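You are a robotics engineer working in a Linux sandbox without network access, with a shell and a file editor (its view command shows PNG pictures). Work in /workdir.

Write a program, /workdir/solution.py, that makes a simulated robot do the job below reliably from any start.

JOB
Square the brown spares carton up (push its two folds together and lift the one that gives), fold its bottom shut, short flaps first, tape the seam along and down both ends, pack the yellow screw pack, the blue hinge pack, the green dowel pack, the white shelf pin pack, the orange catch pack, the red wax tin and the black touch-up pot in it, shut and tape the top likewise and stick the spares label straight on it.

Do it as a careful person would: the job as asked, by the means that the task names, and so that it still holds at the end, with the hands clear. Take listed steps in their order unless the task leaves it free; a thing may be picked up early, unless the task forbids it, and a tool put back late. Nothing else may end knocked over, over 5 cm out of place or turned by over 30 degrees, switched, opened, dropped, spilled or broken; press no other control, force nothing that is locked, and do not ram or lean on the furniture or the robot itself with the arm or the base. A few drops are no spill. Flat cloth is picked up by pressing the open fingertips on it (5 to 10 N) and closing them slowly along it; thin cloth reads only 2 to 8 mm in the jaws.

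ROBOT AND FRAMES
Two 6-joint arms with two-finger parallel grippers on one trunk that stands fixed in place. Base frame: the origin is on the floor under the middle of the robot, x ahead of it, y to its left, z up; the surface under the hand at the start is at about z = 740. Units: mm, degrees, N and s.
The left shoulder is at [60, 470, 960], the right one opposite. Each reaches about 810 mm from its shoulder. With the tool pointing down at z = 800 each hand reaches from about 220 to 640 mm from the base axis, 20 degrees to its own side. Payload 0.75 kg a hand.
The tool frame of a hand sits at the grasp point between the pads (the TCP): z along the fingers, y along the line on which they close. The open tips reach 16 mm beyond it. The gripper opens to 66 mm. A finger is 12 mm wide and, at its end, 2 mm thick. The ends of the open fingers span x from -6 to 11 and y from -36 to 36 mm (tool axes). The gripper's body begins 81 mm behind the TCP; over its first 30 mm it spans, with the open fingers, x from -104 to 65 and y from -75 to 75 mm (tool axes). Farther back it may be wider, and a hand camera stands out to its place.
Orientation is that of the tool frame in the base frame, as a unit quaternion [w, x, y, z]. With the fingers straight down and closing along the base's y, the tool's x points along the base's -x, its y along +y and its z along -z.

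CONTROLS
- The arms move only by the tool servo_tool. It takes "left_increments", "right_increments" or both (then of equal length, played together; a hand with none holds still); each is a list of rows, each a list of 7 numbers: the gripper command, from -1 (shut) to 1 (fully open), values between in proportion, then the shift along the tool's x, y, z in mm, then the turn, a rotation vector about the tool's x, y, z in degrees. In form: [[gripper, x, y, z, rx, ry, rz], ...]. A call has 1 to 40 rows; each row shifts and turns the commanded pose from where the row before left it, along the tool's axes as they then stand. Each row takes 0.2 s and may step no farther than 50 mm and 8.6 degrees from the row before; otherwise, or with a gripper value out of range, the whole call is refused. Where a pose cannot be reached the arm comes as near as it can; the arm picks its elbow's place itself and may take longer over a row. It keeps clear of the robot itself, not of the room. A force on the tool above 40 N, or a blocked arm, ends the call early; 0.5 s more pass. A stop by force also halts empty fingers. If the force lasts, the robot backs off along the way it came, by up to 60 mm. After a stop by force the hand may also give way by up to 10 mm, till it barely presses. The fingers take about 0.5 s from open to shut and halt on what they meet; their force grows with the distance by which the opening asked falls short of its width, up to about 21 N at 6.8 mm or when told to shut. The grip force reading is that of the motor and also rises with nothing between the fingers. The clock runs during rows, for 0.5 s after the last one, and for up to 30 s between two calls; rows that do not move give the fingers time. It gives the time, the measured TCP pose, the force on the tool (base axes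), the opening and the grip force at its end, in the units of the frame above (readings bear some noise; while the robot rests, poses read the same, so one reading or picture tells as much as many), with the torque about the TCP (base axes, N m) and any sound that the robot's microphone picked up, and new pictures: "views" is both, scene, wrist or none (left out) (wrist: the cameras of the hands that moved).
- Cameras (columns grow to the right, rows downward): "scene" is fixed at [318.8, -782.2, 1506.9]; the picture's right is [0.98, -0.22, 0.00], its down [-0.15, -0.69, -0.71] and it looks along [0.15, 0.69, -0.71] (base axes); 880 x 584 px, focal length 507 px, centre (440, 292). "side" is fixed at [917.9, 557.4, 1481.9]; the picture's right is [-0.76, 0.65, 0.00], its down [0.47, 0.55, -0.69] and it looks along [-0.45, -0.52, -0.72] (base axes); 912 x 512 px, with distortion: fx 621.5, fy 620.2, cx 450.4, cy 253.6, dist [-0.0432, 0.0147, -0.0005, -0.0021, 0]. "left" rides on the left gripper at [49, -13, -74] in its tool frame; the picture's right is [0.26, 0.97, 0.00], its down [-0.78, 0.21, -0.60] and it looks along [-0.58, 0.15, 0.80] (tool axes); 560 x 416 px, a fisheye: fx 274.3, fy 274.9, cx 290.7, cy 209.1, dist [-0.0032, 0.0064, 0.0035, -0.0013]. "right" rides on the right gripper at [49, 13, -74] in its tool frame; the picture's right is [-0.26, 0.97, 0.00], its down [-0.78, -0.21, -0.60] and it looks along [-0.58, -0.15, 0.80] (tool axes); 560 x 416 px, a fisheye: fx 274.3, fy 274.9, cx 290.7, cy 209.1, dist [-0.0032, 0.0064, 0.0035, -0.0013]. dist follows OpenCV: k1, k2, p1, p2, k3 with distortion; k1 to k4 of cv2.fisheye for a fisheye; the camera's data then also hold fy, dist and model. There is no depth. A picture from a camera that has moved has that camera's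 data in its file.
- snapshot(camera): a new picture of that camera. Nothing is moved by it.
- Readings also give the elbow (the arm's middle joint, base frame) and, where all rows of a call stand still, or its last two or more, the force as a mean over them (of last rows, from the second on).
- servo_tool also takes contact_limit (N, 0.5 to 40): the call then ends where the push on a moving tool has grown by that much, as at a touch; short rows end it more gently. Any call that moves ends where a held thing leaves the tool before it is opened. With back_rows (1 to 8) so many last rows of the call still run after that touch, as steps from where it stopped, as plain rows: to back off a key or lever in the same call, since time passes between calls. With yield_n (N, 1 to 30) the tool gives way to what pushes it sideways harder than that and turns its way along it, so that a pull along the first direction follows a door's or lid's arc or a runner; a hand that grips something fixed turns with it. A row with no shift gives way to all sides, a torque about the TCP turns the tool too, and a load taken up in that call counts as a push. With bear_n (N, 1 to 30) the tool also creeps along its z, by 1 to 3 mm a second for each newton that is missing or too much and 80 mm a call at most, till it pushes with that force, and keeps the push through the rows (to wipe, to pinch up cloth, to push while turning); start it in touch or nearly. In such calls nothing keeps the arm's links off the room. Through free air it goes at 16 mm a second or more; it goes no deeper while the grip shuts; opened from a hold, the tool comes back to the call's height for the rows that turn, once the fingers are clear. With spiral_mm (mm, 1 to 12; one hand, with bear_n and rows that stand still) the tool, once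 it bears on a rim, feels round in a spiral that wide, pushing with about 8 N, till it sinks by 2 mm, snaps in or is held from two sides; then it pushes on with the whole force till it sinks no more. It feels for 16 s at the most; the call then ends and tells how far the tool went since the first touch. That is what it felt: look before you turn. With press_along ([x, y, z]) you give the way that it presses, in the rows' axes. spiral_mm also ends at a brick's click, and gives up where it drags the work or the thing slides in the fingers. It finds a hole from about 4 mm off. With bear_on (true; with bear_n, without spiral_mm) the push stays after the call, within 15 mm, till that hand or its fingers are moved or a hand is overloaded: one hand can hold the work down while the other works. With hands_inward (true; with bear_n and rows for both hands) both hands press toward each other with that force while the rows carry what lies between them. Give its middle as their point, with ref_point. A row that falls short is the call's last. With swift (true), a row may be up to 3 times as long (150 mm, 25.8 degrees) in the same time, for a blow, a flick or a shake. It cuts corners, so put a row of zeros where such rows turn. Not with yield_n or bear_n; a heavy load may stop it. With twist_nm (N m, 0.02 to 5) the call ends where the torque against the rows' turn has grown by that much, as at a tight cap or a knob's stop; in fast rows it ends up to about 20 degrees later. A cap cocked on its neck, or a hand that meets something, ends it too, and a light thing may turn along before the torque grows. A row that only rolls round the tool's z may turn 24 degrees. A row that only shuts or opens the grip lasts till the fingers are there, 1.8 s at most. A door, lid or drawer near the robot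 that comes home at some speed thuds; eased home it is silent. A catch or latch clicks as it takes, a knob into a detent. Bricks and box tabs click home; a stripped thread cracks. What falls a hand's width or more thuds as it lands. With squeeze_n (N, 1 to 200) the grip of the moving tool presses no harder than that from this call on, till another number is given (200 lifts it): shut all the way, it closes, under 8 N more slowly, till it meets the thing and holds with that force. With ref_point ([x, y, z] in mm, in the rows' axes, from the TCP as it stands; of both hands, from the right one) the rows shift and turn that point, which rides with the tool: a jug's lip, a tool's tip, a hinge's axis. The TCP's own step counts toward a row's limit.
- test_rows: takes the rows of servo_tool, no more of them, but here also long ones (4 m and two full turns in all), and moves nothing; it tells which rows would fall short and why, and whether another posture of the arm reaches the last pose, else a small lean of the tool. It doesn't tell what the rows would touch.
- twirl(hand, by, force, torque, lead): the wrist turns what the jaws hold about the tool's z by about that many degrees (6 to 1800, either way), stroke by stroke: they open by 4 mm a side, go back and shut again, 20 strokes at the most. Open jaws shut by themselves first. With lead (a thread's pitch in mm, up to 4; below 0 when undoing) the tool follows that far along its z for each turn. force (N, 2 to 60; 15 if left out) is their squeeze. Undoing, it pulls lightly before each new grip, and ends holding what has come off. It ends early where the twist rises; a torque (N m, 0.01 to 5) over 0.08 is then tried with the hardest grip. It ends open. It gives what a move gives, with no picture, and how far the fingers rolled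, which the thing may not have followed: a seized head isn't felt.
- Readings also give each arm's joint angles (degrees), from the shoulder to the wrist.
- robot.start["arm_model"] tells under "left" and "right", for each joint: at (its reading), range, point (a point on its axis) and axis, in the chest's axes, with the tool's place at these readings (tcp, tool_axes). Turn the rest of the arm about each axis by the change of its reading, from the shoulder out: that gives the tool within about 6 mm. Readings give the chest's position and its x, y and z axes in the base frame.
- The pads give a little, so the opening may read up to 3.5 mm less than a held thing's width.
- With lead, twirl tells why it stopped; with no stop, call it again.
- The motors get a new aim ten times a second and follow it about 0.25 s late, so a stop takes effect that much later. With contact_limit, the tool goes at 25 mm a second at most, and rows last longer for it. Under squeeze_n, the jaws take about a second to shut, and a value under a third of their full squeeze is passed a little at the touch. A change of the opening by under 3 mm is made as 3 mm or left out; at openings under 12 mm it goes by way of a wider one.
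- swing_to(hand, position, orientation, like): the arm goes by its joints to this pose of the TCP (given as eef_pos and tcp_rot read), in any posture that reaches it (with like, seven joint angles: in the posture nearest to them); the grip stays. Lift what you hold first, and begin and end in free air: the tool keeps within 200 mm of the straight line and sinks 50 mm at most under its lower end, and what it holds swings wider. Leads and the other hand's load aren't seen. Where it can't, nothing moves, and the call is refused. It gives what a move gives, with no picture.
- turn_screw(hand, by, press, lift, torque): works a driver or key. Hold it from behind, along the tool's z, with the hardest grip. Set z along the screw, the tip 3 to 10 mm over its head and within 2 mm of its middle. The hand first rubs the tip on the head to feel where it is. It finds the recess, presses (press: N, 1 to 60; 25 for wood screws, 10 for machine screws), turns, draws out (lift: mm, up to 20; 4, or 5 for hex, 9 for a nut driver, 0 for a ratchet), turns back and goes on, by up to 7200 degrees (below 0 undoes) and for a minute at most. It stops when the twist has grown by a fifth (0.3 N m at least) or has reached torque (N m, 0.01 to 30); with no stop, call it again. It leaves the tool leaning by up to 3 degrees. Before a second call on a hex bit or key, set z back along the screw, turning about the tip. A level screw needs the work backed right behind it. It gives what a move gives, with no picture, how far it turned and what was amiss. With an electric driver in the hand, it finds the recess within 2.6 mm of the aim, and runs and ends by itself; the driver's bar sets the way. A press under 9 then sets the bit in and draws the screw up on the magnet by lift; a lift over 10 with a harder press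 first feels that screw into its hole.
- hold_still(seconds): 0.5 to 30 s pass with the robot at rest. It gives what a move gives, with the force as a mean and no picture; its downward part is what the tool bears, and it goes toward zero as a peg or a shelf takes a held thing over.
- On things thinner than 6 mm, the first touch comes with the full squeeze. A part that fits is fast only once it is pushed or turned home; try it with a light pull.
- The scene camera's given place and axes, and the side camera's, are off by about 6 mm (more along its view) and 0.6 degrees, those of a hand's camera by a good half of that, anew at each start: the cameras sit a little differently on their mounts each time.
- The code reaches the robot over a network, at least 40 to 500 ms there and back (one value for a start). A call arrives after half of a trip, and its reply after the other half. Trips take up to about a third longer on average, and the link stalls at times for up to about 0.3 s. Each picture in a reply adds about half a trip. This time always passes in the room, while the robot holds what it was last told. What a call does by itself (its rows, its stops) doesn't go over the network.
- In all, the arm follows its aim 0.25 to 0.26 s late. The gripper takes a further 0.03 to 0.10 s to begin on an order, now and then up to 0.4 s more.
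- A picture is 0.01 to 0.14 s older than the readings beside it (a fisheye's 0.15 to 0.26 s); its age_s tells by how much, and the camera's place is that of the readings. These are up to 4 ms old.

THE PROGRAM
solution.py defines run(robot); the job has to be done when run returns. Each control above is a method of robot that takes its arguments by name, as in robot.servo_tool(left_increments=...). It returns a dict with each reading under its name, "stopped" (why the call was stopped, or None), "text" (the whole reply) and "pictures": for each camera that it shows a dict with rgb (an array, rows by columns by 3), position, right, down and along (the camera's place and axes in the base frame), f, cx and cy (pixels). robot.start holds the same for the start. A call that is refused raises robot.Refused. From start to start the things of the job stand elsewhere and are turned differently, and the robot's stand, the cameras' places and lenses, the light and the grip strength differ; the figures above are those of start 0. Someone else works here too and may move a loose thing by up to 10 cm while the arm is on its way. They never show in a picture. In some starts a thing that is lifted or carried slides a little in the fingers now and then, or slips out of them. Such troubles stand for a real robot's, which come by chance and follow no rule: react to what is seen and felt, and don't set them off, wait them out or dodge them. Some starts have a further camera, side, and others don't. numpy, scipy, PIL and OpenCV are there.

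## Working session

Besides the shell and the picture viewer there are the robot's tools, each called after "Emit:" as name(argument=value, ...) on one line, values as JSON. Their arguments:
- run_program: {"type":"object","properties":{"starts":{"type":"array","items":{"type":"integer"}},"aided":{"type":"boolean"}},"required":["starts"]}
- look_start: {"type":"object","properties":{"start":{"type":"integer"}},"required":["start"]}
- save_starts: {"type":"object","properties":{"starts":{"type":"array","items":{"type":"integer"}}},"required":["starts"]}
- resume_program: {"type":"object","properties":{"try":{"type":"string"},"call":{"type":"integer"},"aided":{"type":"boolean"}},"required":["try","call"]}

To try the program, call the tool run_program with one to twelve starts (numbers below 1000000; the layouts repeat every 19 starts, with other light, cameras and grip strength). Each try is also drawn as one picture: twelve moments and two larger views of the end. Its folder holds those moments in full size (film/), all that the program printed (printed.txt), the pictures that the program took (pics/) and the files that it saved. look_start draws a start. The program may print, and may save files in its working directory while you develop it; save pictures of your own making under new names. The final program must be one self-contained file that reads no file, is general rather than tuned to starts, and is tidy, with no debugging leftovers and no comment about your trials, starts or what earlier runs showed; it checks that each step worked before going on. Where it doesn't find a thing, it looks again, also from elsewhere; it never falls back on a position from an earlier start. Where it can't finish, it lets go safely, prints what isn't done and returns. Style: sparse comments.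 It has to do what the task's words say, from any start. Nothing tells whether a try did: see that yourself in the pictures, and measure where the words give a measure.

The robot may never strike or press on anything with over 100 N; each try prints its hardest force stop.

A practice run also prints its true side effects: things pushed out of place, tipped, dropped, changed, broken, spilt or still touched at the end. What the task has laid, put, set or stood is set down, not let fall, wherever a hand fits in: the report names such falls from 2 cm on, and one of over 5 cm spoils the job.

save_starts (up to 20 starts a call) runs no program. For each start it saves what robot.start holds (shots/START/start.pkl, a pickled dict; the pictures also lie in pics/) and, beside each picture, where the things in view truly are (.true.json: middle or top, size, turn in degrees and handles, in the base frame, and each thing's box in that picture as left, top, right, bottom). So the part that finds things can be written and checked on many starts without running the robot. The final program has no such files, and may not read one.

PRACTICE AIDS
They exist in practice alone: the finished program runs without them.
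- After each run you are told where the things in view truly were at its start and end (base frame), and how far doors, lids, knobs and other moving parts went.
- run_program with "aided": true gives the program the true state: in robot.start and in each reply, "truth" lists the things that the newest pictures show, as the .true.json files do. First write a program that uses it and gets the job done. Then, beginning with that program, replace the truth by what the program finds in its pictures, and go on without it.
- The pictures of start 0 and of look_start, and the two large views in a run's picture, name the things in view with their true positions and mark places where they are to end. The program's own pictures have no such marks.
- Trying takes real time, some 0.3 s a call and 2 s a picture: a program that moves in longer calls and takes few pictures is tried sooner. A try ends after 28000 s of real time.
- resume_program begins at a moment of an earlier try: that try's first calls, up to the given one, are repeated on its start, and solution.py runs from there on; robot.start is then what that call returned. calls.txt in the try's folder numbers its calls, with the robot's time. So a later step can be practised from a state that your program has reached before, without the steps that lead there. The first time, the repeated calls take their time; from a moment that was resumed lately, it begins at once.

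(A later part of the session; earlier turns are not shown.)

```bash
cd /workdir && cat p1_arm.py
```

```text
from contextlib import suppress
from functools import cached_property, partial
from itertools import product

import cv2
import numpy as np
from scipy.linalg import block_diag
from scipy.ndimage import gaussian_filter1d, maximum_filter1d
from scipy.spatial.transform import Rotation

X, Y, Z = np.eye(3)
HANDS = ('left', 'right')
SIDE = {'left': -1, 'right': 1}
TABLE = 740.0


class Stuck(Exception):
    """A step could not be done."""


def check(condition, complaint):
    if not condition:
        raise Stuck(complaint)


def sn(a):
    return np.sin(np.radians(a))


def cs(a):
    return np.cos(np.radians(a))


def vec(*v):
    return np.array(v, float)


def norm(v):
    return float(np.linalg.norm(v))


def unit(v):
    return np.asarray(v, float) / norm(v)


def wrap(a, period=360):
    return (a + period / 2) % period - period / 2


def steps(a, b, size):
    return np.linspace(a, b, int(np.ceil(norm(np.subtract(b, a)) / size - 1e-3)) + 1)[1:]


def heading(v):
    return float(np.degrees(np.arctan2(v[1], v[0])))


def rot(axis, a):
    x, y, z = axis
    K = np.array([[0, -z, y], [z, 0, -x], [-y, x, 0]])
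    return np.eye(3) + sn(a) * K + (1 - cs(a)) * K @ K


def spin(v):
    return Rotation.from_rotvec(v, degrees=True).as_matrix()


def turn_between(A, B):
    return Rotation.from_matrix(A.T @ B).as_rotvec(degrees=True)


def frame(z, x=None, y=None):
    z = unit(z)
    x = np.cross(y, z) if x is None else x - z * (x @ z)
    return np.column_stack([unit(x), np.cross(z, unit(x)), z])


def tool(azimuth=0, lean=0, roll=0):
    """Fingers down, tipped by lean toward the azimuth."""
    return rot(Z, azimuth) @ rot(Y, 180 - lean) @ rot(Z, roll)


def tip_at(p, R, y=0):
    return p - R @ vec(0, y, 16)


# ---------------------------------------------------------------- arms

CHEST = vec(0, 0, 960)
SHOULDER = {'left': vec(60, 470, 960), 'right': vec(60, -470, 960)}
JOINT_SIGN = {'left': vec(-1, 1, 1, -1, 1, -1), 'right': np.ones(6)}
LOW, HIGH = vec(-175, -104, 19, -175, -105, -175), vec(175, 70, 178, 175, 126, 175)
UPPER, FORE, HAND, KINK = 305.86, 300.0, 199.7, 11.23
GIVE = vec(0.78, 0.27, 0.24, 0.9, 0.8, 1.5)  # degrees a joint yields per N m
DRAG = vec(0.2, 0.48, 0.42, 0.05, 0.05, 0.35)  # degrees it trails by friction
SAG = vec(0, 0.155, 0.24, 0.3, 0.3, 0)


def chain(h, q):
    A, upper, fore = rot(Z, q[0]), q[1] + KINK, q[1] + q[2]
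    elbow = SHOULDER[h] + UPPER * A @ vec(sn(upper), 0, cs(upper))
    B = A @ rot(Y, fore)
    wrist = elbow + FORE * B[:, 2]
    C = B @ rot(Z, q[3])
    D = C @ rot(Y, q[4])
    axes = np.array([Z, A[:, 1], A[:, 1], B[:, 2], C[:, 1], D[:, 2]])
    points = np.array([SHOULDER[h], SHOULDER[h], elbow, wrist, wrist, wrist])
    return wrist + HAND * D[:, 2], D @ rot(Z, q[5]), axes, points


def fk(h, q):
    return chain(h, q)[:2]


def ik(h, p, R, flipped=False):
    w = p - HAND * R[:, 2] - SHOULDER[h]
    c = (w @ w - UPPER ** 2 - FORE ** 2) / (2 * UPPER * FORE)
    e = np.arccos(np.clip(c, -1, 1))
    upper = np.arctan2(np.hypot(*w[:2]), w[2]) - np.arctan2(FORE * np.sin(e), UPPER + FORE * np.cos(e))
    M = (rot(Z, heading(w)) @ rot(Y, np.degrees(upper + e))).T @ R
    s = -1 if flipped else 1
    return vec(heading(w), np.degrees(upper) - KINK, np.degrees(e) + KINK,
               heading(s * M[:, 2]), s * np.degrees(np.arccos(np.clip(M[2, 2], -1, 1))), heading(s * vec(-M[2, 0], M[2, 1])))


def reach(h, p, q):
    """Brings the tool to p with the wrist joints as they are in q."""
    for _ in range(6):
        at, _, axes, points = chain(h, q)
        q[:3] += np.clip(np.degrees(np.linalg.solve(np.cross(axes[:3], at - points[:3]).T, p - at)), -15, 15)
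    return q


def stretch(h, p, R):
    return norm(p - HAND * R[:, 2] - SHOULDER[h])


def eased(h, p, R):
    """Leans the tool away from the shoulder as far as the reach requires."""
    for _ in range(50):
        if stretch(h, p, R) < 594:
            break
        R = rot(unit(np.cross(R[:, 2], p - SHOULDER[h])), 0.7) @ R
    return R


def margin(q):
    return min((q - LOW).min(), (HIGH - q).min())


def torques(h, q, wrench):
    p, _, axes, points = chain(h, q)
    return np.cross(axes, p - points) @ wrench[:3] / 1000 + axes @ wrench[3:]


def own_weight(h, q):
    hand = np.r_[-8 * Z, np.cross(fk(h, q)[1] @ vec(-0.015, 0, -0.11), -8 * Z)]
    fore = 1.05 * sn(q[1] + q[2])
    return torques(h, q, hand) + vec(0, 3.2 * sn(q[1] + KINK) + fore, fore, 0, 0, 0)


class Arm:
    """Joint readings plus offset are the true angles, and the stand is a little askew. Commands allow for give, friction and sag."""

    def __init__(self, h):
        self.h, self.offset, self.stand, self.grip = h, np.zeros(6), np.zeros(6), 1.0

    def pose(self, q):
        (p, R), S = fk(self.h, q + self.offset), spin(self.stand[3:])
        return S @ (p - CHEST) + CHEST + self.stand[:3], S @ R

    def own(self, p, R):
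        S = spin(self.stand[3:]).T
        return S @ (p - CHEST - self.stand[:3]) + CHEST, S @ R

    def read(self, reply):
        h = self.h
        R = Rotation.from_quat(np.roll(reply[h + '_tcp_rot'], -1)).as_matrix()
        self.q = ik(h, vec(*reply[h + '_eef_pos']), R, reply[h + '_joint angles'][5] < 0)
        self.p, self.R = self.pose(self.q)
        self.width = reply[h + '_width']

    def rebase(self, q):
        self.goal, self.loaded, self.sent = q.copy(), q.copy(), q.copy()
        self.load, self.way, self.trim = np.zeros((3, 6))

    @property
    def aim(self):
        return self.pose(self.goal)

    @property
    def miss(self):
        return self.p - self.aim[0]

    def row(self, q, load):
        loaded = q + GIVE * torques(self.h, q + self.offset, load)
        self.way = np.clip(self.way + (loaded - self.loaded) / 0.15, -1, 1)
        self.trim = self.trim * np.exp(-np.abs(q - self.goal).max() / 15)
        send = loaded + DRAG * self.way - SAG * own_weight(self.h, q) + self.trim
        (pa, Ra), (pb, Rb) = fk(self.h, self.sent), fk(self.h, send)
        self.goal, self.loaded, self.sent, self.load = q, loaded, send, load
        return np.r_[self.grip, Ra.T @ (pb - pa), turn_between(Ra, Rb)].tolist()

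    def plan(self, p=None, R=None, grip=None, force=None):
        """Returns the way to a waypoint as a function of 0..1, and its length in mm, degrees and N."""
        (p0, R0), way, f0 = self.own(*self.aim), [self.goal + self.offset], self.load
        p, R = self.own(self.aim[0] if p is None else p, self.aim[1] if R is None else R)
        R = eased(self.h, p, R)
        f = f0 if force is None else np.r_[force, np.zeros(6 - len(force))]
        self.grip = self.grip if grip is None else grip
        flipped = self.goal[4] < 0
        turn, change = turn_between(R0, R), ik(self.h, p, R, flipped) - way[0]
        wide = norm(turn) > 60 or np.abs(change[3:]).max() > 80
        marks = np.linspace(0, 1, 2 + int(max(norm(p - p0) / 20, np.abs(change).max() / 6)))
        for s in marks[1:]:
            at = p0 + (p - p0) * s
            q = reach(self.h, at, way[0] + change * s) if wide else ik(self.h, at, R0 @ spin(turn * s), flipped)
            check(margin(q) >= 0 and np.abs(q - way[-1]).max() <= 35, f'the {self.h} hand cannot reach {np.round(p)}')
            way.append(q)
        poses = [fk(self.h, q)[1] for q in way]
        swept = max(norm(turn_between(A, B)) for A, B in zip(poses, poses[1:])) / marks[1]
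        return (lambda s: (vec(*(np.interp(s, marks, j) for j in np.transpose(way))) - self.offset, f0 + (f - f0) * s),
                (norm(p - p0), swept, norm(f - f0)))


class Body:
    def __init__(self, robot):
        self.robot, self.heard, self.doubted = robot, [], np.zeros(2)
        self.arm = {h: Arm(h) for h in HANDS}
        self.left, self.right = self.arm['left'], self.arm['right']
        self.mount = {name: np.zeros(6) for name in robot.start['pictures']}
        self.gain = {name: np.ones(3) for name in self.mount}
        self.take(robot.start)
        for arm in self.arm.values():
            arm.rebase(arm.q)

    def take(self, reply):
        self.reply = reply
        self.heard += (reply.get('heard') or '').split(', ')
        for arm in self.arm.values():
            arm.read(reply)
        return reply

    def swing(self, h, q):
        """Goes by the joints to these readings, which also makes the commanded pose known."""
        p, R = fk(h, q)
        self.take(self.robot.swing_to(hand=h, position=p.tolist(), like=np.insert(q * JOINT_SIGN[h], 2, 0).tolist(),
                                      orientation=np.roll(Rotation.from_matrix(R).as_quat(), 1).tolist()))
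        self.arm[h].rebase(q)
        check(not self.reply['stopped'], self.reply['stopped'])

    def flip(self, h, p, R, flipped):
        self.swing(h, ik(h, *self.arm[h].own(p, R), flipped) - self.arm[h].offset)

    def send(self, rows, **options):
        for i in range(0, len(next(iter(rows.values()))), 40):
            reply = self.take(self.robot.servo_tool(**{h + '_increments': r[i:i + 40] for h, r in rows.items()}, **options))
            if reply['stopped']:
                for h, arm in self.arm.items():
                    if h in rows or 'its limit' in reply['stopped']:
                        arm.rebase(arm.q)
                        with suppress(self.robot.Refused):
                            self.swing(h, arm.q)
                raise Stuck(reply['stopped'])

    def go(self, *ways, step=30, turn=6, hold=1, settle=0, tol=1.2, **options):
        """Each way maps hands to (position, orientation, grip, force exerted); what is left out stays."""
        rows = {h: [] for way in ways for h in way}
        saved = {h: dict(vars(self.arm[h])) for h in rows}
        try:
            for way in ways:
                plans = {h: self.arm[h].plan(*way.get(h, ())) for h in rows}
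                n = int(np.ceil(max(1, *(max(d / step, a / turn, f / 3) for _, (d, a, f) in plans.values()))))
                for h, (at, _) in plans.items():
                    rows[h] += [self.arm[h].row(*at((i + 1) / n)) for i in range(n)]
        except Stuck:
            for h in rows:
                vars(self.arm[h]).update(saved[h])
            raise
        self.send({h: r + self.still(h, hold) for h, r in rows.items()}, **options)
        for _ in range(settle):
            off = [self.arm[h] for h in rows if norm(self.arm[h].miss) > tol]
            if not off:
                break
            for arm in off:
                arm.trim = np.clip(arm.trim + arm.goal - arm.q, -2.5, 2.5)
            self.send({arm.h: [arm.row(arm.goal, arm.load)] + self.still(arm.h, 1) for arm in off})

    def convey(self, *ways, **options):
        """Carries a thing along the ways. After a stop it goes back along them, unless the thing has dropped from its only hand."""
        try:
            self.go(*ways, **options)
        except Stuck as why:
            if len(ways[0]) > 1 or 'left the tool' not in str(why):
                off = [sum(norm(p - self.arm[h].p) + norm(turn_between(R, self.arm[h].R)) for h, (p, R, *_) in way.items()) for way in ways]
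                self.go(*ways[np.argmin(off)::-1], **options)
            raise

    def still(self, h, n):
        return [[float(self.arm[h].grip), 0, 0, 0, 0, 0, 0]] * n

    def move(self, h, *waypoints, **options):
        self.go(*({h: w} for w in waypoints), **options)

    def jaws(self, hands, grip, **options):
        self.go({h: (None, None, grip) for h in hands}, hold=3, **options)

    def shifted(self, h, d):
        return self.arm[h].aim[0] + d,

    def wait(self, seconds):
        self.take(self.robot.hold_still(seconds=seconds))
```

```bash
cd /workdir && cat p3_job.py
```

```text
# ---------------------------------------------------------------- handling the carton

def drag(bot, C, goal):
    """Slides the flat or the taped carton with a fingertip of each hand pressed on it."""
    spots = ((-40, -20, 12), (210, -20, 15)) if C.flat else ((-90, 45, 2), (90, -45, 2))

    def press(pose, up=0, force=0, pull=0):
        way = {}
        for h, spot, azimuth in zip(HANDS, spots, (-25 if C.flat else -55, 25)):
            R, path = tool(azimuth, 15), Place(goal, C.o[2]).at(*spot) - C.at(*spot)
            way[h] = (tip_at(Place(pose, C.o[2] + up).at(*spot), R), R, -1, pull * unit(path) - Z * force)
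        return way
    approach(bot, C, press(C.pose, 140 if C.flat else 80), press(C.pose, 60))
    bot.go(press(C.pose, 25), settle=1)
    bot.go(press(C.pose), press(C.pose, 0, 6), step=6)
    bot.go(*(press(p, 0, 6, 2.5) for p in steps(C.pose, goal, 8)), step=8, turn=2)
    bot.go(press(goal, 2), press(goal, 60), step=12)


def square_up(bot, C, deeper):
    """The left hand pins the lower flap's ledge, lightly or it would dig in; the right pushes the far fold in and lifts it."""
    RL = frame(-Z * cs(46) + C.b * sn(46), x=-C.a)

    def ledge(v, z, force=0):
        return tip_at(C.at(20, v, z), RL, -2), RL, -1, -Z * force

    def fork(s, z, lean):
        R = frame(-Z * cs(lean) - C.a * sn(lean), x=-C.b)
        return tip_at(C.at(s, -40, z), R, -33), R, 1

    def arc(t):
        return fork(120 + 160 * cs(t) + CARD * sn(t), CARD + 160 * sn(t) - CARD * cs(t), min(14 + 0.6 * t, 50 + 0.1 * t))
    approach(bot, C, {'left': ledge(-148, 60), 'right': fork(296, 75, 14)})
    bot.go({'left': ledge(-146, 7), 'right': fork(297, 3.5, 14)}, step=12, settle=3)
    bot.move('left', ledge(-131, 6.5), ledge(-126, 4), ledge(-126, 3.5, 6), step=3)
    C = C.but((*C.at(0, 8, 0)[:2], C.yaw), 30, lying=True)
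    bot.move('right', fork(284 - deeper, 3.5, 14), fork(282 - deeper, 20, 16), *map(arc, steps(8, 32, 8)), step=4)
    gives = fit(C.shape, C.x, (6, 6, 3, 4), shoot(bot, [*HANDS, *bot.fixed]))[1] > 0.33
    if gives:
        bot.move('right', *map(arc, steps(32, 138, 8)), step=8)
        bot.wait(15)
    bot.move('right', *map(arc, steps(138, 62, 8) if gives else steps(32, 0, 8)), step=10)
    bot.move('left', ledge(-134, 4), ledge(-146, 12), step=4)
    bot.go({'left': ledge(-150, 35), 'right': bot.shifted('right', vec(0, -12, 30))},
           {'left': (vec(290, C.o[1], 860),), 'right': bot.shifted('right', vec(0, -50, 110))}, {'left': (vec(280, C.o[1] + 10, 990),)})
    check(gives, 'the fold did not give')
    return C.but(lying=True)


def stand_up(bot, C, pose):
    """Takes the lying carton by the two short flaps that face the robot and stands it with them up."""
    def pinch(c, yaw, pitch, depth=15, grip=-1, slant=0):
        Rc = rot(Z, yaw) @ rot(X, -pitch)
        R = frame(Rc @ vec(0, cs(15), -sn(15)), y=-Rc[:, 0])
        return {h: (c + Rc @ vec(SIDE[h] * LONG + slant, depth - 133.5, 30), R, grip) for h in HANDS}
    c, slant, rim = C.at(0, 0, 88.5), 117 * cs(C.shear), RIM[C.end]
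    out = pinch(c, C.yaw, 0, -26, 1, slant)
    approach(bot, C, {h: (p + vec(-10, -40 * SIDE[h], 140), R, 1) for h, (p, R, _) in out.items()})
    bot.go(out, settle=1)
    bot.go(pinch(c, C.yaw, 0, 15, 1, slant), step=10)
    bot.jaws(HANDS, -1, squeeze_n=200)
    check(min(arm.width for arm in bot.arm.values()) > 1.2, 'a short flap was missed')
    keys = np.array([[*c, C.yaw, 0], [*c + 25 * Z, C.yaw, 0], [c[0] - 15, c[1] / 2, 915, -90, 30],
                     [410, 0, 917, -90, 60], [*pose[:2], 900, -90, 90], [*pose[:2], rim - 28, pose[2], 90], [*pose[:2], rim - 51, pose[2], 90]])
    way = [k for a, b in zip(keys, keys[1:]) for k in steps(a, b, 10)]
    bot.convey(*(pinch(k[:3], *k[3:]) for k in (keys[0], *way)), step=12, turn=4, hold=2)
    bot.jaws(HANDS, 0)
    bot.go(pinch(keys[-1, :3], pose[2], 90, -35, 0), step=12)


def fold_short(bot, B):
    """Bends both short flaps past flat, so that they stay nearly shut."""
    def push(t, out=0, up=0, bent=0):
        way = {}
        for h in HANDS:
            o = B.a * SIDE[h]
            along, face = Z * cs(t) - o * sn(t), o * cs(t) + Z * sn(t)
            R = frame(-Z * cs(20) - o * sn(20), x=-o)
            p = B.o + o * (LONG + out) + Z * (up - 4) + 66 * along + 1.7 * face
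            way[h] = (tip_at(p - R[:, 0] * 6 * cs(np.clip(t, 0, 90)), R), R, 0.6, -face * 3.5 * bent)
        return way
    start, most = min(*B.short, 20), 133 if B.end == 'top' else 138
    approach(bot, B, push(start, 25 - start / 4, 75))
    bot.go(push(start, 16 - start / 3), settle=1)
    bot.go(*(push(t, bent=min(1, (t - start) / 25)) for t in np.r_[start, steps(start, most, 10)]), step=10)
    bot.wait(15)
    bot.go(*(push(t) for t in steps(most, 50, 12)), push(45, up=75), step=15)


def spread(bot, B, short):
    """Bends a pair of top flaps outward, to make room for the hand."""
    def push(t, inside=0, up=0, force=0):
        way = {}
        for h in HANDS:
            o = SIDE[h] * (B.a if short else -B.b)
            along, face = Z * cs(t) + o * sn(t), Z * sn(t) - o * cs(t)
            R = frame(-Z * cs(12) - B.a * SIDE[h] * sn(12), x=-o) if short else tool(B.yaw + 90 + 90 * SIDE[h], 35)
            p = B.o + o * ((LONG if short else WIDE) - inside) + Z * (up - 4 * short) + 66 * along + (3 + 7 * cs(t)) * face
            way[h] = (tip_at(p, R), R, 0.6 if short else -1, -face * force)
        return way
    approach(bot, B, push(0, 15, 70))
    bot.go(push(0, 15), settle=1)
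    bot.go(*(push(t, force=(3 if short else 5) * min(1, t / 25)) for t in np.r_[0, steps(0, 88, 8)]), step=8, hold=15)
    bot.go(*(push(t) for t in steps(88, 25, 12)), push(25, up=70), step=15)


def carry(bot, B, pose):
    """Lifts the carton by its two long flaps, first raising them if they are splayed, and sets it down at another pose."""
    weight, splayed = 8 if B.end == 'top' else 1.3, 50 * (min(B.long) < -30)

    def pinch(pose, up=0, grip=-1, force=0, out=0, bent=splayed > 0):
        P, way = Place(pose, B.o[2]), {}
        for h, lean in zip(HANDS, (30, 14)):
            a, o = P.a * SIDE[h], -P.b * SIDE[h]
            way[h] = (P.o + a * 28 + o * (WIDE + out) + Z * (74 + up), frame(-Z * cs(lean) - a * sn(lean), x=a), grip, Z * force / 2 - o * 4 * bent)
        return way

    def arc(pose, t, clear=0, up=0):
        return pinch(pose, FLAP * (cs(t) - 1) + up, 1, 0, max(0, FLAP * sn(t) - 30 + clear), np.clip((splayed - t) / 35, 0, 1))
    approach(bot, B, arc(B.pose, splayed, 18, 70))
    bot.go(arc(B.pose, splayed, 18), step=12, settle=1)
    if splayed:
        bot.go(*(arc(B.pose, t) for t in np.linspace(splayed, 20, 6)), pinch(B.pose, 0, 1), step=8)
    bot.jaws(HANDS, -1, squeeze_n=200)
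    check(min(arm.width for arm in bot.arm.values()) > 1.2, 'a long flap was missed')
    bot.convey(pinch(B.pose), *(pinch(p, 12, force=weight) for p in (B.pose, *steps(B.pose, pose, 10))), step=10, turn=4)
    bot.go(pinch(pose), step=4, settle=1, tol=2)
    bot.jaws(HANDS, 1)
    bot.go(*(arc(pose, t) for t in np.linspace(0, splayed, 6)), arc(pose, splayed, 12, 60), step=12)


def fold_long(bot, B):
    """Pushes both long flaps shut. The fingers' flanks bear down on their edges first, or the carton would slide from the stiffer flap.
    If one flap is already creased, it goes first and holds the carton down."""
    def push(hands, t, out=0, up=0, force=0):
        way, flank = {}, max(t, 32)
        for h in hands:
            o, R = -B.b * SIDE[h], tool(B.yaw + 90 + 90 * SIDE[h], 35)
            along, face = Z * cs(flank) - o * sn(flank), o * cs(flank) + Z * sn(flank)
            edge = B.o + o * (WIDE + out - FLAP * sn(t)) + Z * (up + FLAP * cs(t)) + B.a * SIDE[h] * (flank - 60) / 2
            way[h] = (tip_at(edge - (16 + flank / 6) * along + (3 + 3 * cs(flank)) * face, R), R, -1, -face * force)
        return way
    angle = dict(zip(HANDS, B.long[::-1]))
    for hands in [HANDS] if np.ptp(B.long) < 30 else [[h] for h in sorted(HANDS, key=angle.get, reverse=True)]:
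        start = min(55, *map(angle.get, hands)) - 12
        approach(bot, B, push(hands, start, 8, 80))
        bot.go(push(hands, start, 3), settle=1)
        stages = [start, *(t for t in (30, 55, 78) if t > start)]
        for a, z in zip(stages, stages[1:]):
            bot.go(*(push(hands, t, force=(4.5 + t / 40) * np.clip((t - start - 12) / 20, 0, 1)) for t in steps(a, z, 6)), step=6, settle=2, tol=2.5)
        bot.go(push(hands, 84, force=7), push(hands, 90, force=11 if len(hands) > 1 else 15), step=6)
    bot.wait(12)
    check(max(abs(arm.miss[2]) for arm in bot.arm.values()) < 9, 'the long flaps did not shut')
    bot.left.trim *= 0
    bot.go(push(['left'], 90), push(['left'], 70, up=70), {'left': hold_shut(B, 8, 95)})
    bot.move('left', hold_shut(B, 8, 66), settle=1)
    bot.move('left', hold_shut(B, 0, 30, 3), hold_shut(B, 0, 4, 10), step=6)
    bot.right.trim *= 0
    bot.go({**push(['right'], 90), 'left': hold_shut(B, 0, 4, 20)}, push(['right'], 90, up=25), push(['right'], 90, 50, 110))
    check(abs(bot.left.miss[2]) < 12, 'the long flaps are not held')


def hold_shut(B, v, z, force=0):
    R = tool(B.yaw - 20, 38)
    return tip_at(B.at(-68, v, z), R), R, 1, -Z * force


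def squeeze(c, yaw, roll=0, tilt=0, force=0, out=0, grip=1):
    """Fingertips on both end walls, on the line through c. They only grip when nearly head-on."""
    Rc, way = rot(Z, yaw) @ rot(X, -roll), {}
    for h in HANDS:
        n, w = -SIDE[h] * Rc[:, 0], Rc[:, 2]
        R = frame(n * cs(tilt) - w * sn(tilt), x=-n * sn(tilt) - w * cs(tilt))
        way[h] = (tip_at(c - n * (LONG + 3 + out), R), R, grip, n * force)
    return way


def lay_down(bot, B, pose):
    """Lifts the taped carton and lays it on its side, the open end toward the robot."""
    def hold(k, force=8, out=0, tilt=0):
        return squeeze(k[:3], k[3], k[4] + 20, tilt, force, out, 0.4)
    c, end = B.at(0, -50, -50), vec(*pose[:2], TABLE + WIDE + 51)
    keys = np.array([[*c, B.yaw, 0], [*c + 30 * Z, B.yaw, 0], [*(c + end)[:2] / 2, 935, -90, 45], [*end + 30 * Z, -90, 90], [*end, -90, 90]])
    approach(bot, B, hold(keys[0], 0, 30, 8), step=15)
    bot.go(hold(keys[0], 0, 10, 5), step=15, settle=1)
    bot.go(hold(keys[0], 0), hold(keys[0]), step=3)
    bot.convey(hold(keys[0]), *(hold(k) for a, b in zip(keys, keys[1:]) for k in steps(a, b, 10)), step=10, turn=4)
    bot.go(hold(keys[-1], 0), hold(keys[-1], 0, 25), step=6)
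    bot.go(hold(keys[-1] + vec(-30, 0, 110, 0, 0), 0, 45))


# ---------------------------------------------------------------- the tape gun

ROLLER, GUN_MASS_AT, GUN_WEIGHT = vec(235, -31, 0), vec(120, 8, -3), 4.5  # from the middle of the handle
SPLAY = 38  # angle between the fingers and the handle while the gun hangs


class Gun:
    """Where the gun lies and where it belongs, and how it sits in the jaws: the grip point in its own frame, its angle to the fingers."""

    def __init__(self, place, arm):
        self.place, self.home, self.begun, self.roll_offset = place, None, None, arm.offset[5]

    def hand(self, roller, yaw, lean=0, push=NO_FORCE):
        """The waypoint that puts the roller there and presses with push; the gun twists in the jaws under load."""
        G = rot(Z, yaw) @ rot(Y, 90) @ rot(Z, lean)
        p = roller + G @ (self.grip - ROLLER)
        moment = (np.cross(roller - p, push) + np.cross(G @ (GUN_MASS_AT - self.grip), Z * GUN_WEIGHT)) / 1000
        R = rot(G[:, 2], 7.5 * np.tanh(moment @ G[:, 2] / 0.55)) @ frame(G @ vec(cs(self.splay), 0, -sn(self.splay)), y=-G[:, 1])
        return p + G[:, 1] * 2.5 * (push @ G[:, 1]), R, -1, np.r_[push + Z * GUN_WEIGHT, moment]

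    def on(self, B, a, z, lean=0, along=0, up=0, v=0):
        """The roller at a place on the carton, the lean changed as far as the reach requires."""
        ways = [self.hand(B.at(a, v, z), B.yaw - 90, lean + k, B.a * along + Z * up) for k in (range(16) if a > 0 else range(0, -6, -1))]
        return next((w for w in ways if stretch('right', *w[:2]) < 588), ways[-1])

    def resting(self, pitch, lean, x):
        """The waypoint with the nose on the board and the handle raised, canted or swung to keep the wrist off its stop."""
        rise, raised = 258 * sn(pitch) - 12 * sn(pitch) ** 2 + 29 * (cs(pitch) - 1), min(1, pitch / 40)
        for k in np.arange(0, 20, 0.5):
            p = self.place.at(x, 240 * cs(pitch) * sn(k * raised), rise)
            R = rot(self.place.a, k * (raised - 1)) @ tool(self.place.yaw - k * raised, lean, 180)
            if -170 < ik('right', p, R)[5] - self.roll_offset < 0:
                break
        return p, R, -1, Z * min(pitch / 6, 2 + pitch / 45)

    def way_to(self, B):
        turns = np.linspace(self.place.yaw - 20, B.yaw - 90, 6)
        spots = np.linspace(vec(370, -380, 1100), vec(430, -370, 1100), 6)
        return [(p, tool(yaw, 16 - self.splay, 180), -1, Z * GUN_WEIGHT) for p, yaw in zip(spots, turns)] + [self.on(B, 185, 865 - B.o[2])]


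def take_gun(bot, gun):
    """Grips the handle from above and lifts it, so that the gun pivots nose down in the jaws."""
    G = gun.place = see_gun(bot, gun.place)
    R = gun.resting(0, 6, 0)[1]
    bot.move('right', (G.at(0, 20, 150), tool(G.yaw - 25, 10, 180), 0.7), (G.at(0, 0, 45), rot(Z, -5) @ R), settle=1)
    confirm(bot, 'tape gun', lying_gun, G.pose, ['right', *bot.fixed])
    bot.move('right', (G.o, R), step=10, settle=1)
    bot.jaws(['right'], -1)
    check(18 < bot.right.width < 28, 'the tape gun was missed')
    gun.home, gun.grip, gun.splay, gun.spot = gun.home or G, vec(-13, 0, -9), SPLAY, (185, -50, 0)
    back = (370 - G.o[0]) / G.a[0]
    way = [gun.resting(p, min(6, 90 - SPLAY - p), back * p / 74) for p in steps(0, 74, 8)]
    way = (G.o, R), *way, (way[-1][0] + 70 * Z, rot(Z, -5) @ way[-1][1], -1, Z * GUN_WEIGHT)
    bot.convey(*({'right': w} for w in way), step=10, turn=3)


def put_gun(bot, B, gun):
    """Takes the left hand away, brings the gun back over the carton from wherever it is, and lays it down."""
    a, z, lean = gun.spot[:3]
    if z < 10:
        a = np.sign(a) * max(abs(a), 165)
        bot.move('right', gun.on(B, a, z + 4, min(lean, 30)), step=5, turn=3, hold=2)
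    bot.move('left', (bot.left.aim[0], None, None, NO_FORCE), bot.shifted('left', 65 * Z), (B.at(-20, 200, 110),), REST['left'])
    if a < 150:
        bot.move('right', gun.on(B, a, 45, 5), gun.on(B, max(a, -20), 45, 0, v=-60), gun.on(B, 170, 45, 0, v=-130), step=20, turn=5)
    G = gun.place = gun.home
    way = [gun.resting(p, 6 + p / 8, 250 * (1 - cs(p))) for p in np.linspace(56, 0, 8)]
    bot.move('right', *gun.way_to(B)[::-1], (way[0][0] + 80 * Z, rot(Z, -5) @ way[0][1]), step=20, turn=5)
    bot.move('right', *way, (G.at(0, 0, -3),), step=10, turn=3, hold=2)
    bot.jaws(['right'], 0.7)
    bot.move('right', (G.at(0, 0, 45), rot(Z, -5) @ way[-1][1]), (G.at(0, 20, 150), tool(G.yaw - 25, 10, 180)), step=15)


def steady(B, z, force=0):
    R = tool(B.yaw - 40, 42)
    return tip_at(B.at(15, 62, z), R), R, -1, -Z * force


def see_grip(bot, gun):
    """Measures how the gun sits in the jaws."""
    def model(x):
        G = bot.right.R @ frame(vec(cs(x[2]), 0, -sn(x[2])), y=-Y) @ rot(Z, x[3])
        return gun_shape(bot.right.p - G @ vec(x[0], 0, x[1]), G)
    x, _ = fit(model, (gun.grip[0], gun.grip[2], gun.splay, 0), (5, 4, 5, 4), shoot(bot, ['right', *bot.fixed]))
    gun.grip, gun.splay = vec(x[0], 0, x[1]), x[2]


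def tape(bot, B, gun):
    """Starts the tape on the far end wall, rolls it along the seam and cuts it on the near one. Corners are taken in the air."""
    def roll(*spots, step=5, **options):
        gun.spot = spots[0]
        bot.move('right', *(gun.on(B, *s) for s in spots), step=step, turn=3, hold=2, **options)
        gun.spot = spots[-1]

    def bear(a, z, lean, push):
        """Presses the roller on an end wall till the load pries the jaws, and tells where that was."""
        free = bot.right.width
        roll((a, z, lean), (a, z, lean, push))
        for _ in range(4):
            if bot.right.width < free + 0.8:
                a += 4 * np.sign(push)
                roll((a, z, lean, push))
        return a
    low = -44 if B.end == 'top' else -58
    bot.move('right', *gun.way_to(B), step=20, turn=5)
    for push in (3, 4, 5):
        roll((160, low, 3), step=10, settle=1)
        see_grip(bot, gun)
        roll((148, low, 3), step=10, settle=1)
        bot.heard = []
        gun.splay -= 2
        a = bear(135, low, 3, -push)
        roll((a, low + 10, 3, -push, 1))
        roll((a, low + 20, 4, -push, 1))
        roll((a, -12, 5, -push, 1))
        roll((a + 5, -10, 5))
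        if 'rip' in bot.heard:
            break
    check('rip' in bot.heard, 'the tape did not stick')
    gun.begun = B.end
    roll((a + 9, 6, 7))
    see_grip(bot, gun)
    roll((a - 1, 23, 7), (a - 30, 23, 2), settle=1)
    roll((a - 30, 14, 0), (a - 30, 14, 0, 0, -7))
    check(bot.right.miss[2] > -8, 'the roller missed the top of the carton')
    roll((a - 42, 14, -1, -1.2, -7), (0, 14, -4, -1.2, -7))
    bot.move('left', hold_shut(B, 0, 4), hold_shut(B, 0, 50), (B.at(-100, 200, 110),))
    roll((-85, 14, -6, -1.2, -7))
    bot.move('left', (B.at(-20, 200, 110), steady(B, 0)[1], -1), steady(B, 50))
    bot.move('left', steady(B, 3), steady(B, 3, 12), step=8)
    roll((-106, 14, -6, -1.2, -7))
    roll((-112, 14, -6, 0, -2), (-116, 24, -6))
    see_grip(bot, gun)
    roll((-130, 24, 18), (-142, 16, 34))
    roll((-152, 0, 46), (-154, -24, 53))
    a, low = bear(-134, -18, 53, 3), -45 if B.end == 'top' else -61
    for a in a + vec(1, 5, 9):
        roll((a, -30, 53, 3, -1))
        bot.heard = []
        roll((a, low, 53, 3, -1))
        if 'rip' in bot.heard or B.end == 'top':
            break
        roll((a, -20, 53, 3, 1))
    roll((a, low, 45, 3, 0))
    roll((a, low, 35, 2, 0))


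# ---------------------------------------------------------------- the spares and the label

# place in the carton, low things where the short flaps dip in; lean of the hand; grip off the middle
BERTHS = {'yellow screw pack': ((-4, -33, 0), 25, 0), 'blue hinge pack': ((-71, 33, 0), -10, 18),
          'green dowel pack': ((12, 33, 0), 25, 0), 'white shelf pin pack': ((-80, -33, 0), -10, 12),
          'orange catch pack': ((76, -33, 0), 28, -12), 'red wax tin': ((82, 33, 0), 28, 0),
          'black touch-up pot': ((-4, -30, 35), 25, 0)}


def grasp(name, P, turn=0, slide=0, side=0):
    (length, width, height), (_, lean, off) = SPARES[name][0], BERTHS[name]
    G = rot(Z, turn - 90 + wrap(P.yaw + 90, 180) * (length > width) + 180 * (lean < 0))
    return P.o + G @ vec(off + slide, side, height - 1), G @ tool(0, lean)


def free_grasp(name, P, others):
    """The opening, turn and shifts of the grasp that leave the fingertips most room between a spare and its neighbours."""
    length, width, _ = SPARES[name][0]

    def room(choice):
        opening, turn, slide, side = choice
        p, R = grasp(name, P, turn, slide, side)
        tips = p + np.array([*product((-6, 6), (-1 - opening / 2, 1 + opening / 2), (-15, 0, 16))]) @ R.T
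        gaps = [np.hypot(*(np.abs((tips - Q.o) @ Q.R) - vec(*SPARES[n][0]) / 2).clip(0).T[:2]).min() for n, Q in others.items()]
        awkward = abs(turn) / 50 + abs(slide) / 10 + max(0, stretch('left', p, R) - 594) / 20
        return min(12, (opening - width) / 2 + 1 - abs(side), *gaps) + opening / 100 - awkward
    turns, slides = ([0], (0, -8, 8)) if length > width else (range(-90, 91, 30), [0])
    return max(product(np.arange(66, width + 5, -4), turns, slides, range(-6, 7)), key=room)


def pack(bot, B, name, P, others):
    """Takes one of the spares from the place P and sets it down in the carton."""
    (_, width, height), ((a, b, z), lean, off) = SPARES[name][0], BERTHS[name]
    opening, turn, slide, side = free_grasp(name, P, others)
    p, R = grasp(name, P, turn, slide, side)
    bot.move('left', (p + 45 * Z, R, opening / 33 - 1), settle=2)
    confirm(bot, name, partial(spare_shape, name=name), (*P.pose, P.o[2]), ['left'], 4 * ('pack' in name))
    bot.move('left', (p, R), step=12, settle=1, tol=2)
    bot.jaws(['left'], -1, squeeze_n=12)
    check(abs(bot.left.width - width + 1) < 5, f'the {name} was missed')
    lift = (p, R), (p + 30 * Z, R), (np.r_[p[:2], 918 + height], R)
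    cant = 0 if z else 16 * np.sign(b)
    G = B.R @ rot(X, cant)
    q, R = B.at(a, b, FLOOR - B.o[2] + z + 2 + width / 2 * abs(sn(cant))) + G @ vec(off + slide, 0, height - 1), G @ tool(0, lean)
    over = np.r_[(q - B.R @ vec(a / 4, b / 3, 0))[:2], 918 + height], R
    bot.convey(*({'left': w} for w in (*lift, over)), step=20)
    bot.move('left', (q + 45 * Z, R), step=15, settle=2)
    bot.move('left', (q, R), step=8, settle=1)
    check(abs(bot.left.width - width + 1) < 5, f'the {name} slipped')
    bot.jaws(['left'], min(1, (width + 12) / 33 - 1))
    bot.move('left', (q - R[:, 2] * 25,), over, step=20)


def nip(P, x, z=0, grip=-1, y=0):
    """The right hand reaching in low, one finger over the other."""
    R = frame(P.a * cs(30) - Z * sn(30), x=-P.b)
    return tip_at(P.at(x, y, z), R), R, grip


def dab(P, x, y, z, force=0):
    R = tool(P.yaw - 90, 20)
    return tip_at(P.at(x, y, z), R), R, -1, -Z * force


def take_label(bot, L):
    """Nips the end that stands out of the feeder and peels the label off; the wrist has to flip over for that."""
    bot.move('right', (L.at(-75, 0, 95), tool(0, 15, 90), 0))
    for z in (65, 80, 55, 95):
        with suppress(bot.robot.Refused):
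            bot.flip('right', *nip(L, -75, z)[:2], True)
            break
    check(bot.right.q[4] < 0, 'the wrist could not flip over')
    bot.move('right', nip(L, -75, 6, 0), step=15, settle=2)
    confirm(bot, 'label', label_shape, (*L.pose, L.o[2]), ['right', *bot.fixed])
    bot.move('right', nip(L, -44, 0, 0), step=6, settle=2)
    bot.jaws(['right'], -1)
    bot.move('right', nip(L, -46, 10), nip(L, -50, 40), step=4)
    bot.move('right', nip(L, -50, 65), step=10)
    check(fit(label_shape, (*L.pose, L.o[2]), (4, 4, 2), shoot(bot, ['right']))[1] < 0.3, 'the label was missed')


def lay_label(bot, L, P):
    """The label hangs from the fingers: its free end lands first, and the left hand pins it while the right lets go in the air."""
    bot.move('right', nip(L, -50, 100, y=20), nip(L, -50, 120, y=120), nip(P, -30, 110, y=-200), nip(P, -15, 95), step=15, settle=2)
    for x, z in ((-15, 75), (-22, 60), (-30, 45), (-37, 30), (-39, 22)):
        bot.move('right', nip(P, x, z), step=5, settle=1)
    bot.move('left', dab(P, 0, 190, 110), dab(P, 30, 30, 70), dab(P, 30, 0, 15), settle=1)
    bot.move('left', dab(P, 30, 0, 1), dab(P, 30, 0, 1, 6), step=4)
    bot.jaws(['right'], -0.55)
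    bot.move('right', nip(P, -60, 22, -0.55), nip(P, -80, 24, -0.55), step=3)
    bot.move('right', nip(P, -80, 70, -0.55), nip(P, -30, 100, -0.55, -200), step=15)
    bot.move('left', dab(P, 30, 0, 1), dab(P, 30, 0, 15), step=6)


def press_label(bot, P):
    """Dabs the label down all over; wiping would drag the carton along."""
    for y, way in ((-9, -1), (9, 1), (27, -1), (-27, 1)):
        bot.move('left', *(dab(P, x * way, y, *at) for x in np.linspace(-48, 48, 6) for at in ((12,), (1, 3), (1, 6), (1, 3), (12,))), step=20)
```

```bash
cd /workdir && cat p4_run.py; ls runs | tail -20
```

```text
# ---------------------------------------------------------------- the job

WORK, TAPING = vec(482, 45, -90), vec(358, -125, -29)  # about where the hands reach best for squaring and for taping
SPARES_AREA = [(x, y) for x in (280, 450, 620) for y in (230, 410)]


def near(P, pose, mm, degrees):
    return norm(P.pose[:2] - pose[:2]) < mm and abs(P.yaw - pose[2]) < degrees


class Job:
    """Each step starts from the carton as last seen and ends with a check, so it can be taken again after a mishap."""

    def __init__(self, robot):
        self.bot, self.carton, self.spares, self.lifted, self.tries = Body(robot), None, {}, None, 0

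    def see(self, expected, unsure='', hands=HANDS):
        self.earlier, self.carton = self.carton, expected
        self.carton = see_carton(self.bot, expected, unsure, hands)
        return self.carton

    def review(self):
        """Finds the carton anew, as expected or else as it was before."""
        for C in (self.carton, self.earlier):
            with suppress(Stuck):
                return self.see(C, 'shear' if C.lying else 'short long')
        raise Stuck('the carton was not found')

    def insist(self, step):
        for self.tries in range(4):
            try:
                if self.tries and self.carton:
                    self.review()
                step()
                return True
            except (Stuck, self.bot.robot.Refused) as why:
                print(f'Trouble: {why}.')
                with suppress(Stuck, self.bot.robot.Refused):
                    let_go(self.bot)
        return False

    def look_around(self):
        views = get_bearings(self.bot)
        self.label = see_label(self.bot, Place((480, -495, 0), FEEDER))
        self.gun = Gun(Place((*self.label.at(-91, 118, 0)[:2], self.label.yaw + 2), HANDLE), self.bot.right)
        self.earlier = self.carton = see_carton(self.bot, Carton((430, 40, -90, 2, 0, 0, 0, 0), 'bottom', True))
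        room = Room(views, self.carton)

        def elbow_room(pose):
            finger = min(norm((Place(pose, HANDLE).at(338, b, 0) - self.gun.place.at(131, 29, 0))) for b in range(-72, 0, 12)) - 55
            return min(room.about(pose, (-121, 305), (-138, 146)), finger, 14) - 0.08 * norm((pose - WORK) * (2, 1, 6))
        self.work = max((WORK + (x, y, yaw) for x in (0, -6) for y in range(-20, 45, 4) for yaw in (0, -2, -4)), key=elbow_room)
        self.inset = X * max(0, room.edge - 255)
        x = max(0, room.edge - 270)
        self.taping = max((TAPING + (x, y, -x / 7) for y in range(-8, 40, 4)), key=lambda pose: min(room.about(pose, (0, 124), (-89, 0)), 16))

    def square(self):
        C = self.carton
        if C.shear < 45:
            C = self.see(C.but(shear=2, short=0, long=0, lying=True)) if self.tries else C
            for _ in range(3):
                if not near(C, self.work, 10, 3):
                    drag(self.bot, C, self.work)
                    C = self.see(C.but(self.work, 2, lying=True))
            C = self.see(square_up(self.bot, C, 2 * self.tries), 'shear')
        check(C.shear >= 45, 'the carton is not square')

    def stand(self):
        C = self.carton
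        if C.lying:
            pose = self.inset + ((360, -25, -90) if C.end == 'top' else (365, 0, -90))
            stand_up(self.bot, C, pose)
            self.see(C.but(pose))

    def short_flaps(self):
        fold_short(self.bot, self.carton)
        check(min(self.see(self.carton.but(short=84), 'short').short) > 60, 'a short flap stands open')

    def to_taping(self):
        bot, C = self.bot, self.carton
        if near(C, self.taping, 20, 8):
            return
        if max(C.long) < 20:
            carry(bot, C, self.taping)
            C = C.but(long=-17 * (C.end == 'top'))
        else:
            if min(C.long) < 35:
                fold_long(bot, C)
                let_go(bot)
                C = self.see(C.but(long=53))
            drag(bot, C, self.taping)
        check(near(self.see(C.but(self.taping)), self.taping, 20, 8), 'the carton is out of place')

    def seal(self):
        bot, gun, shut = self.bot, self.gun, self.carton.but(short=90, long=90)
        begun, tail = gun.begun == shut.end, 46 if self.tries < 3 else 30
        if begun and taped(bot, self.see(shut), tail):
            return
        self.to_taping()
        fold_long(bot, self.carton)
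        C = self.see(self.carton.but(short=90, long=90), 'long' * (not begun), ['right'])
        check(min(C.long) > 70 and near(C, self.taping, 30, 11), 'the carton is not shut in its place')
        take_gun(bot, gun)
        try:
            tape(bot, C, gun)
        finally:
            bot.wait(1)
            if bot.right.width > 15:
                put_gun(bot, C, gun)
        check(taped(bot, self.see(C.but(short=90, long=90)), tail), 'the tape is not all there')

    def turn_over(self):
        pose = vec(425, 0, -92) + self.inset / 2
        for _ in range(3):
            C = self.carton.but(short=90, long=90, lying=False)
            if not self.carton.lying and not near(C, pose, 30, 9):
                drag(self.bot, C, pose)
                self.see(C.but(pose))
        if not self.carton.lying:
            pose = vec(WORK[0], 0, -90)
            lay_down(self.bot, self.carton, pose)
            self.see(self.carton.but(pose, 90, 0, 0, 'top', True))

    def spread(self):
        for pair in ('short', 'long'):
            if max(getattr(self.carton, pair)) > -30:
                spread(self.bot, self.carton, pair == 'short')
                check(max(getattr(self.see(self.carton.but(**{pair: -49}), pair), pair)) < -30, f'a {pair} flap is in the way')

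    def pack(self, name):
        bot, C = self.bot, self.carton
        if self.tries or name not in self.spares:
            target = vec(*((440, 320), (380, 290), (500, 340), (430, 380))[self.tries], BOARD)
            self.spares = locate_spares(bot, list(SPARES)[list(SPARES).index(name):], target, SPARES_AREA)
        if name not in self.spares:
            check(self.lifted == name and locate_spares(bot, [name], C.o, [C.o[:2]], FLOOR), f'the {name} was not found')
            return
        P = self.spares.pop(name)
        p, R = grasp(name, P)
        P = see_spare(bot, name, P, [{'left': (p - 165 * R[:, 2], R, 1)}, *above('left', P.o)])
        self.lifted = name
        pack(bot, C, name, P, self.spares)

    def look_again(self):
        self.see(self.carton)

    def label_place(self):
        return Place((*self.carton.at(0, 40, 0)[:2], self.carton.yaw), RIM['top'] + 2)

    def fetch_label(self):
        try:
            self.label = see_label(self.bot, self.label)
        except Stuck:
            see_label(self.bot, self.label_place())
            return
        take_label(self.bot, self.label)
        lay_label(self.bot, self.label, self.label_place())

    def press_label(self):
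        bot = self.bot
        press_label(bot, self.label_place())
        withdraw(bot, {'left': REST['left']})
        rest(bot)
        C = self.see(self.carton)
        askew = abs(see_label(bot, self.label_place()).yaw - C.yaw)
        withdraw(bot)
        if askew > 5:
            print(f'Not done: the label is {askew:.0f} degrees askew.')

    def plan(self):
        shut = [self.short_flaps, self.to_taping, self.seal]
        return {'square the carton up': [self.look_around, self.square], 'shut and tape its bottom': [self.stand, *shut],
                'turn it over': [self.turn_over, self.stand, self.spread],
                **{f'pack the {name}': [partial(self.pack, name)] for name in SPARES},
                'shut and tape the top': [self.look_again, *shut], 'stick the label on': [self.fetch_label, self.press_label]}


def run(robot):
    job = Job(robot)
    plan = job.plan()
    for what, work in list(plan.items()):
        if not all(map(job.insist, work)):
            print(f'Not done: {", ".join(plan)}.')
            return
        del plan[what]
070_start121
070_start123
070_start125
070_start127
070_start128
070_start130
070_start131
072_start134
072_start136
072_start137
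072_start141
072_start142
072_start143
072_start144
072_start145
072_start148
072_start149
072_start150
072_start151
073_start151
```

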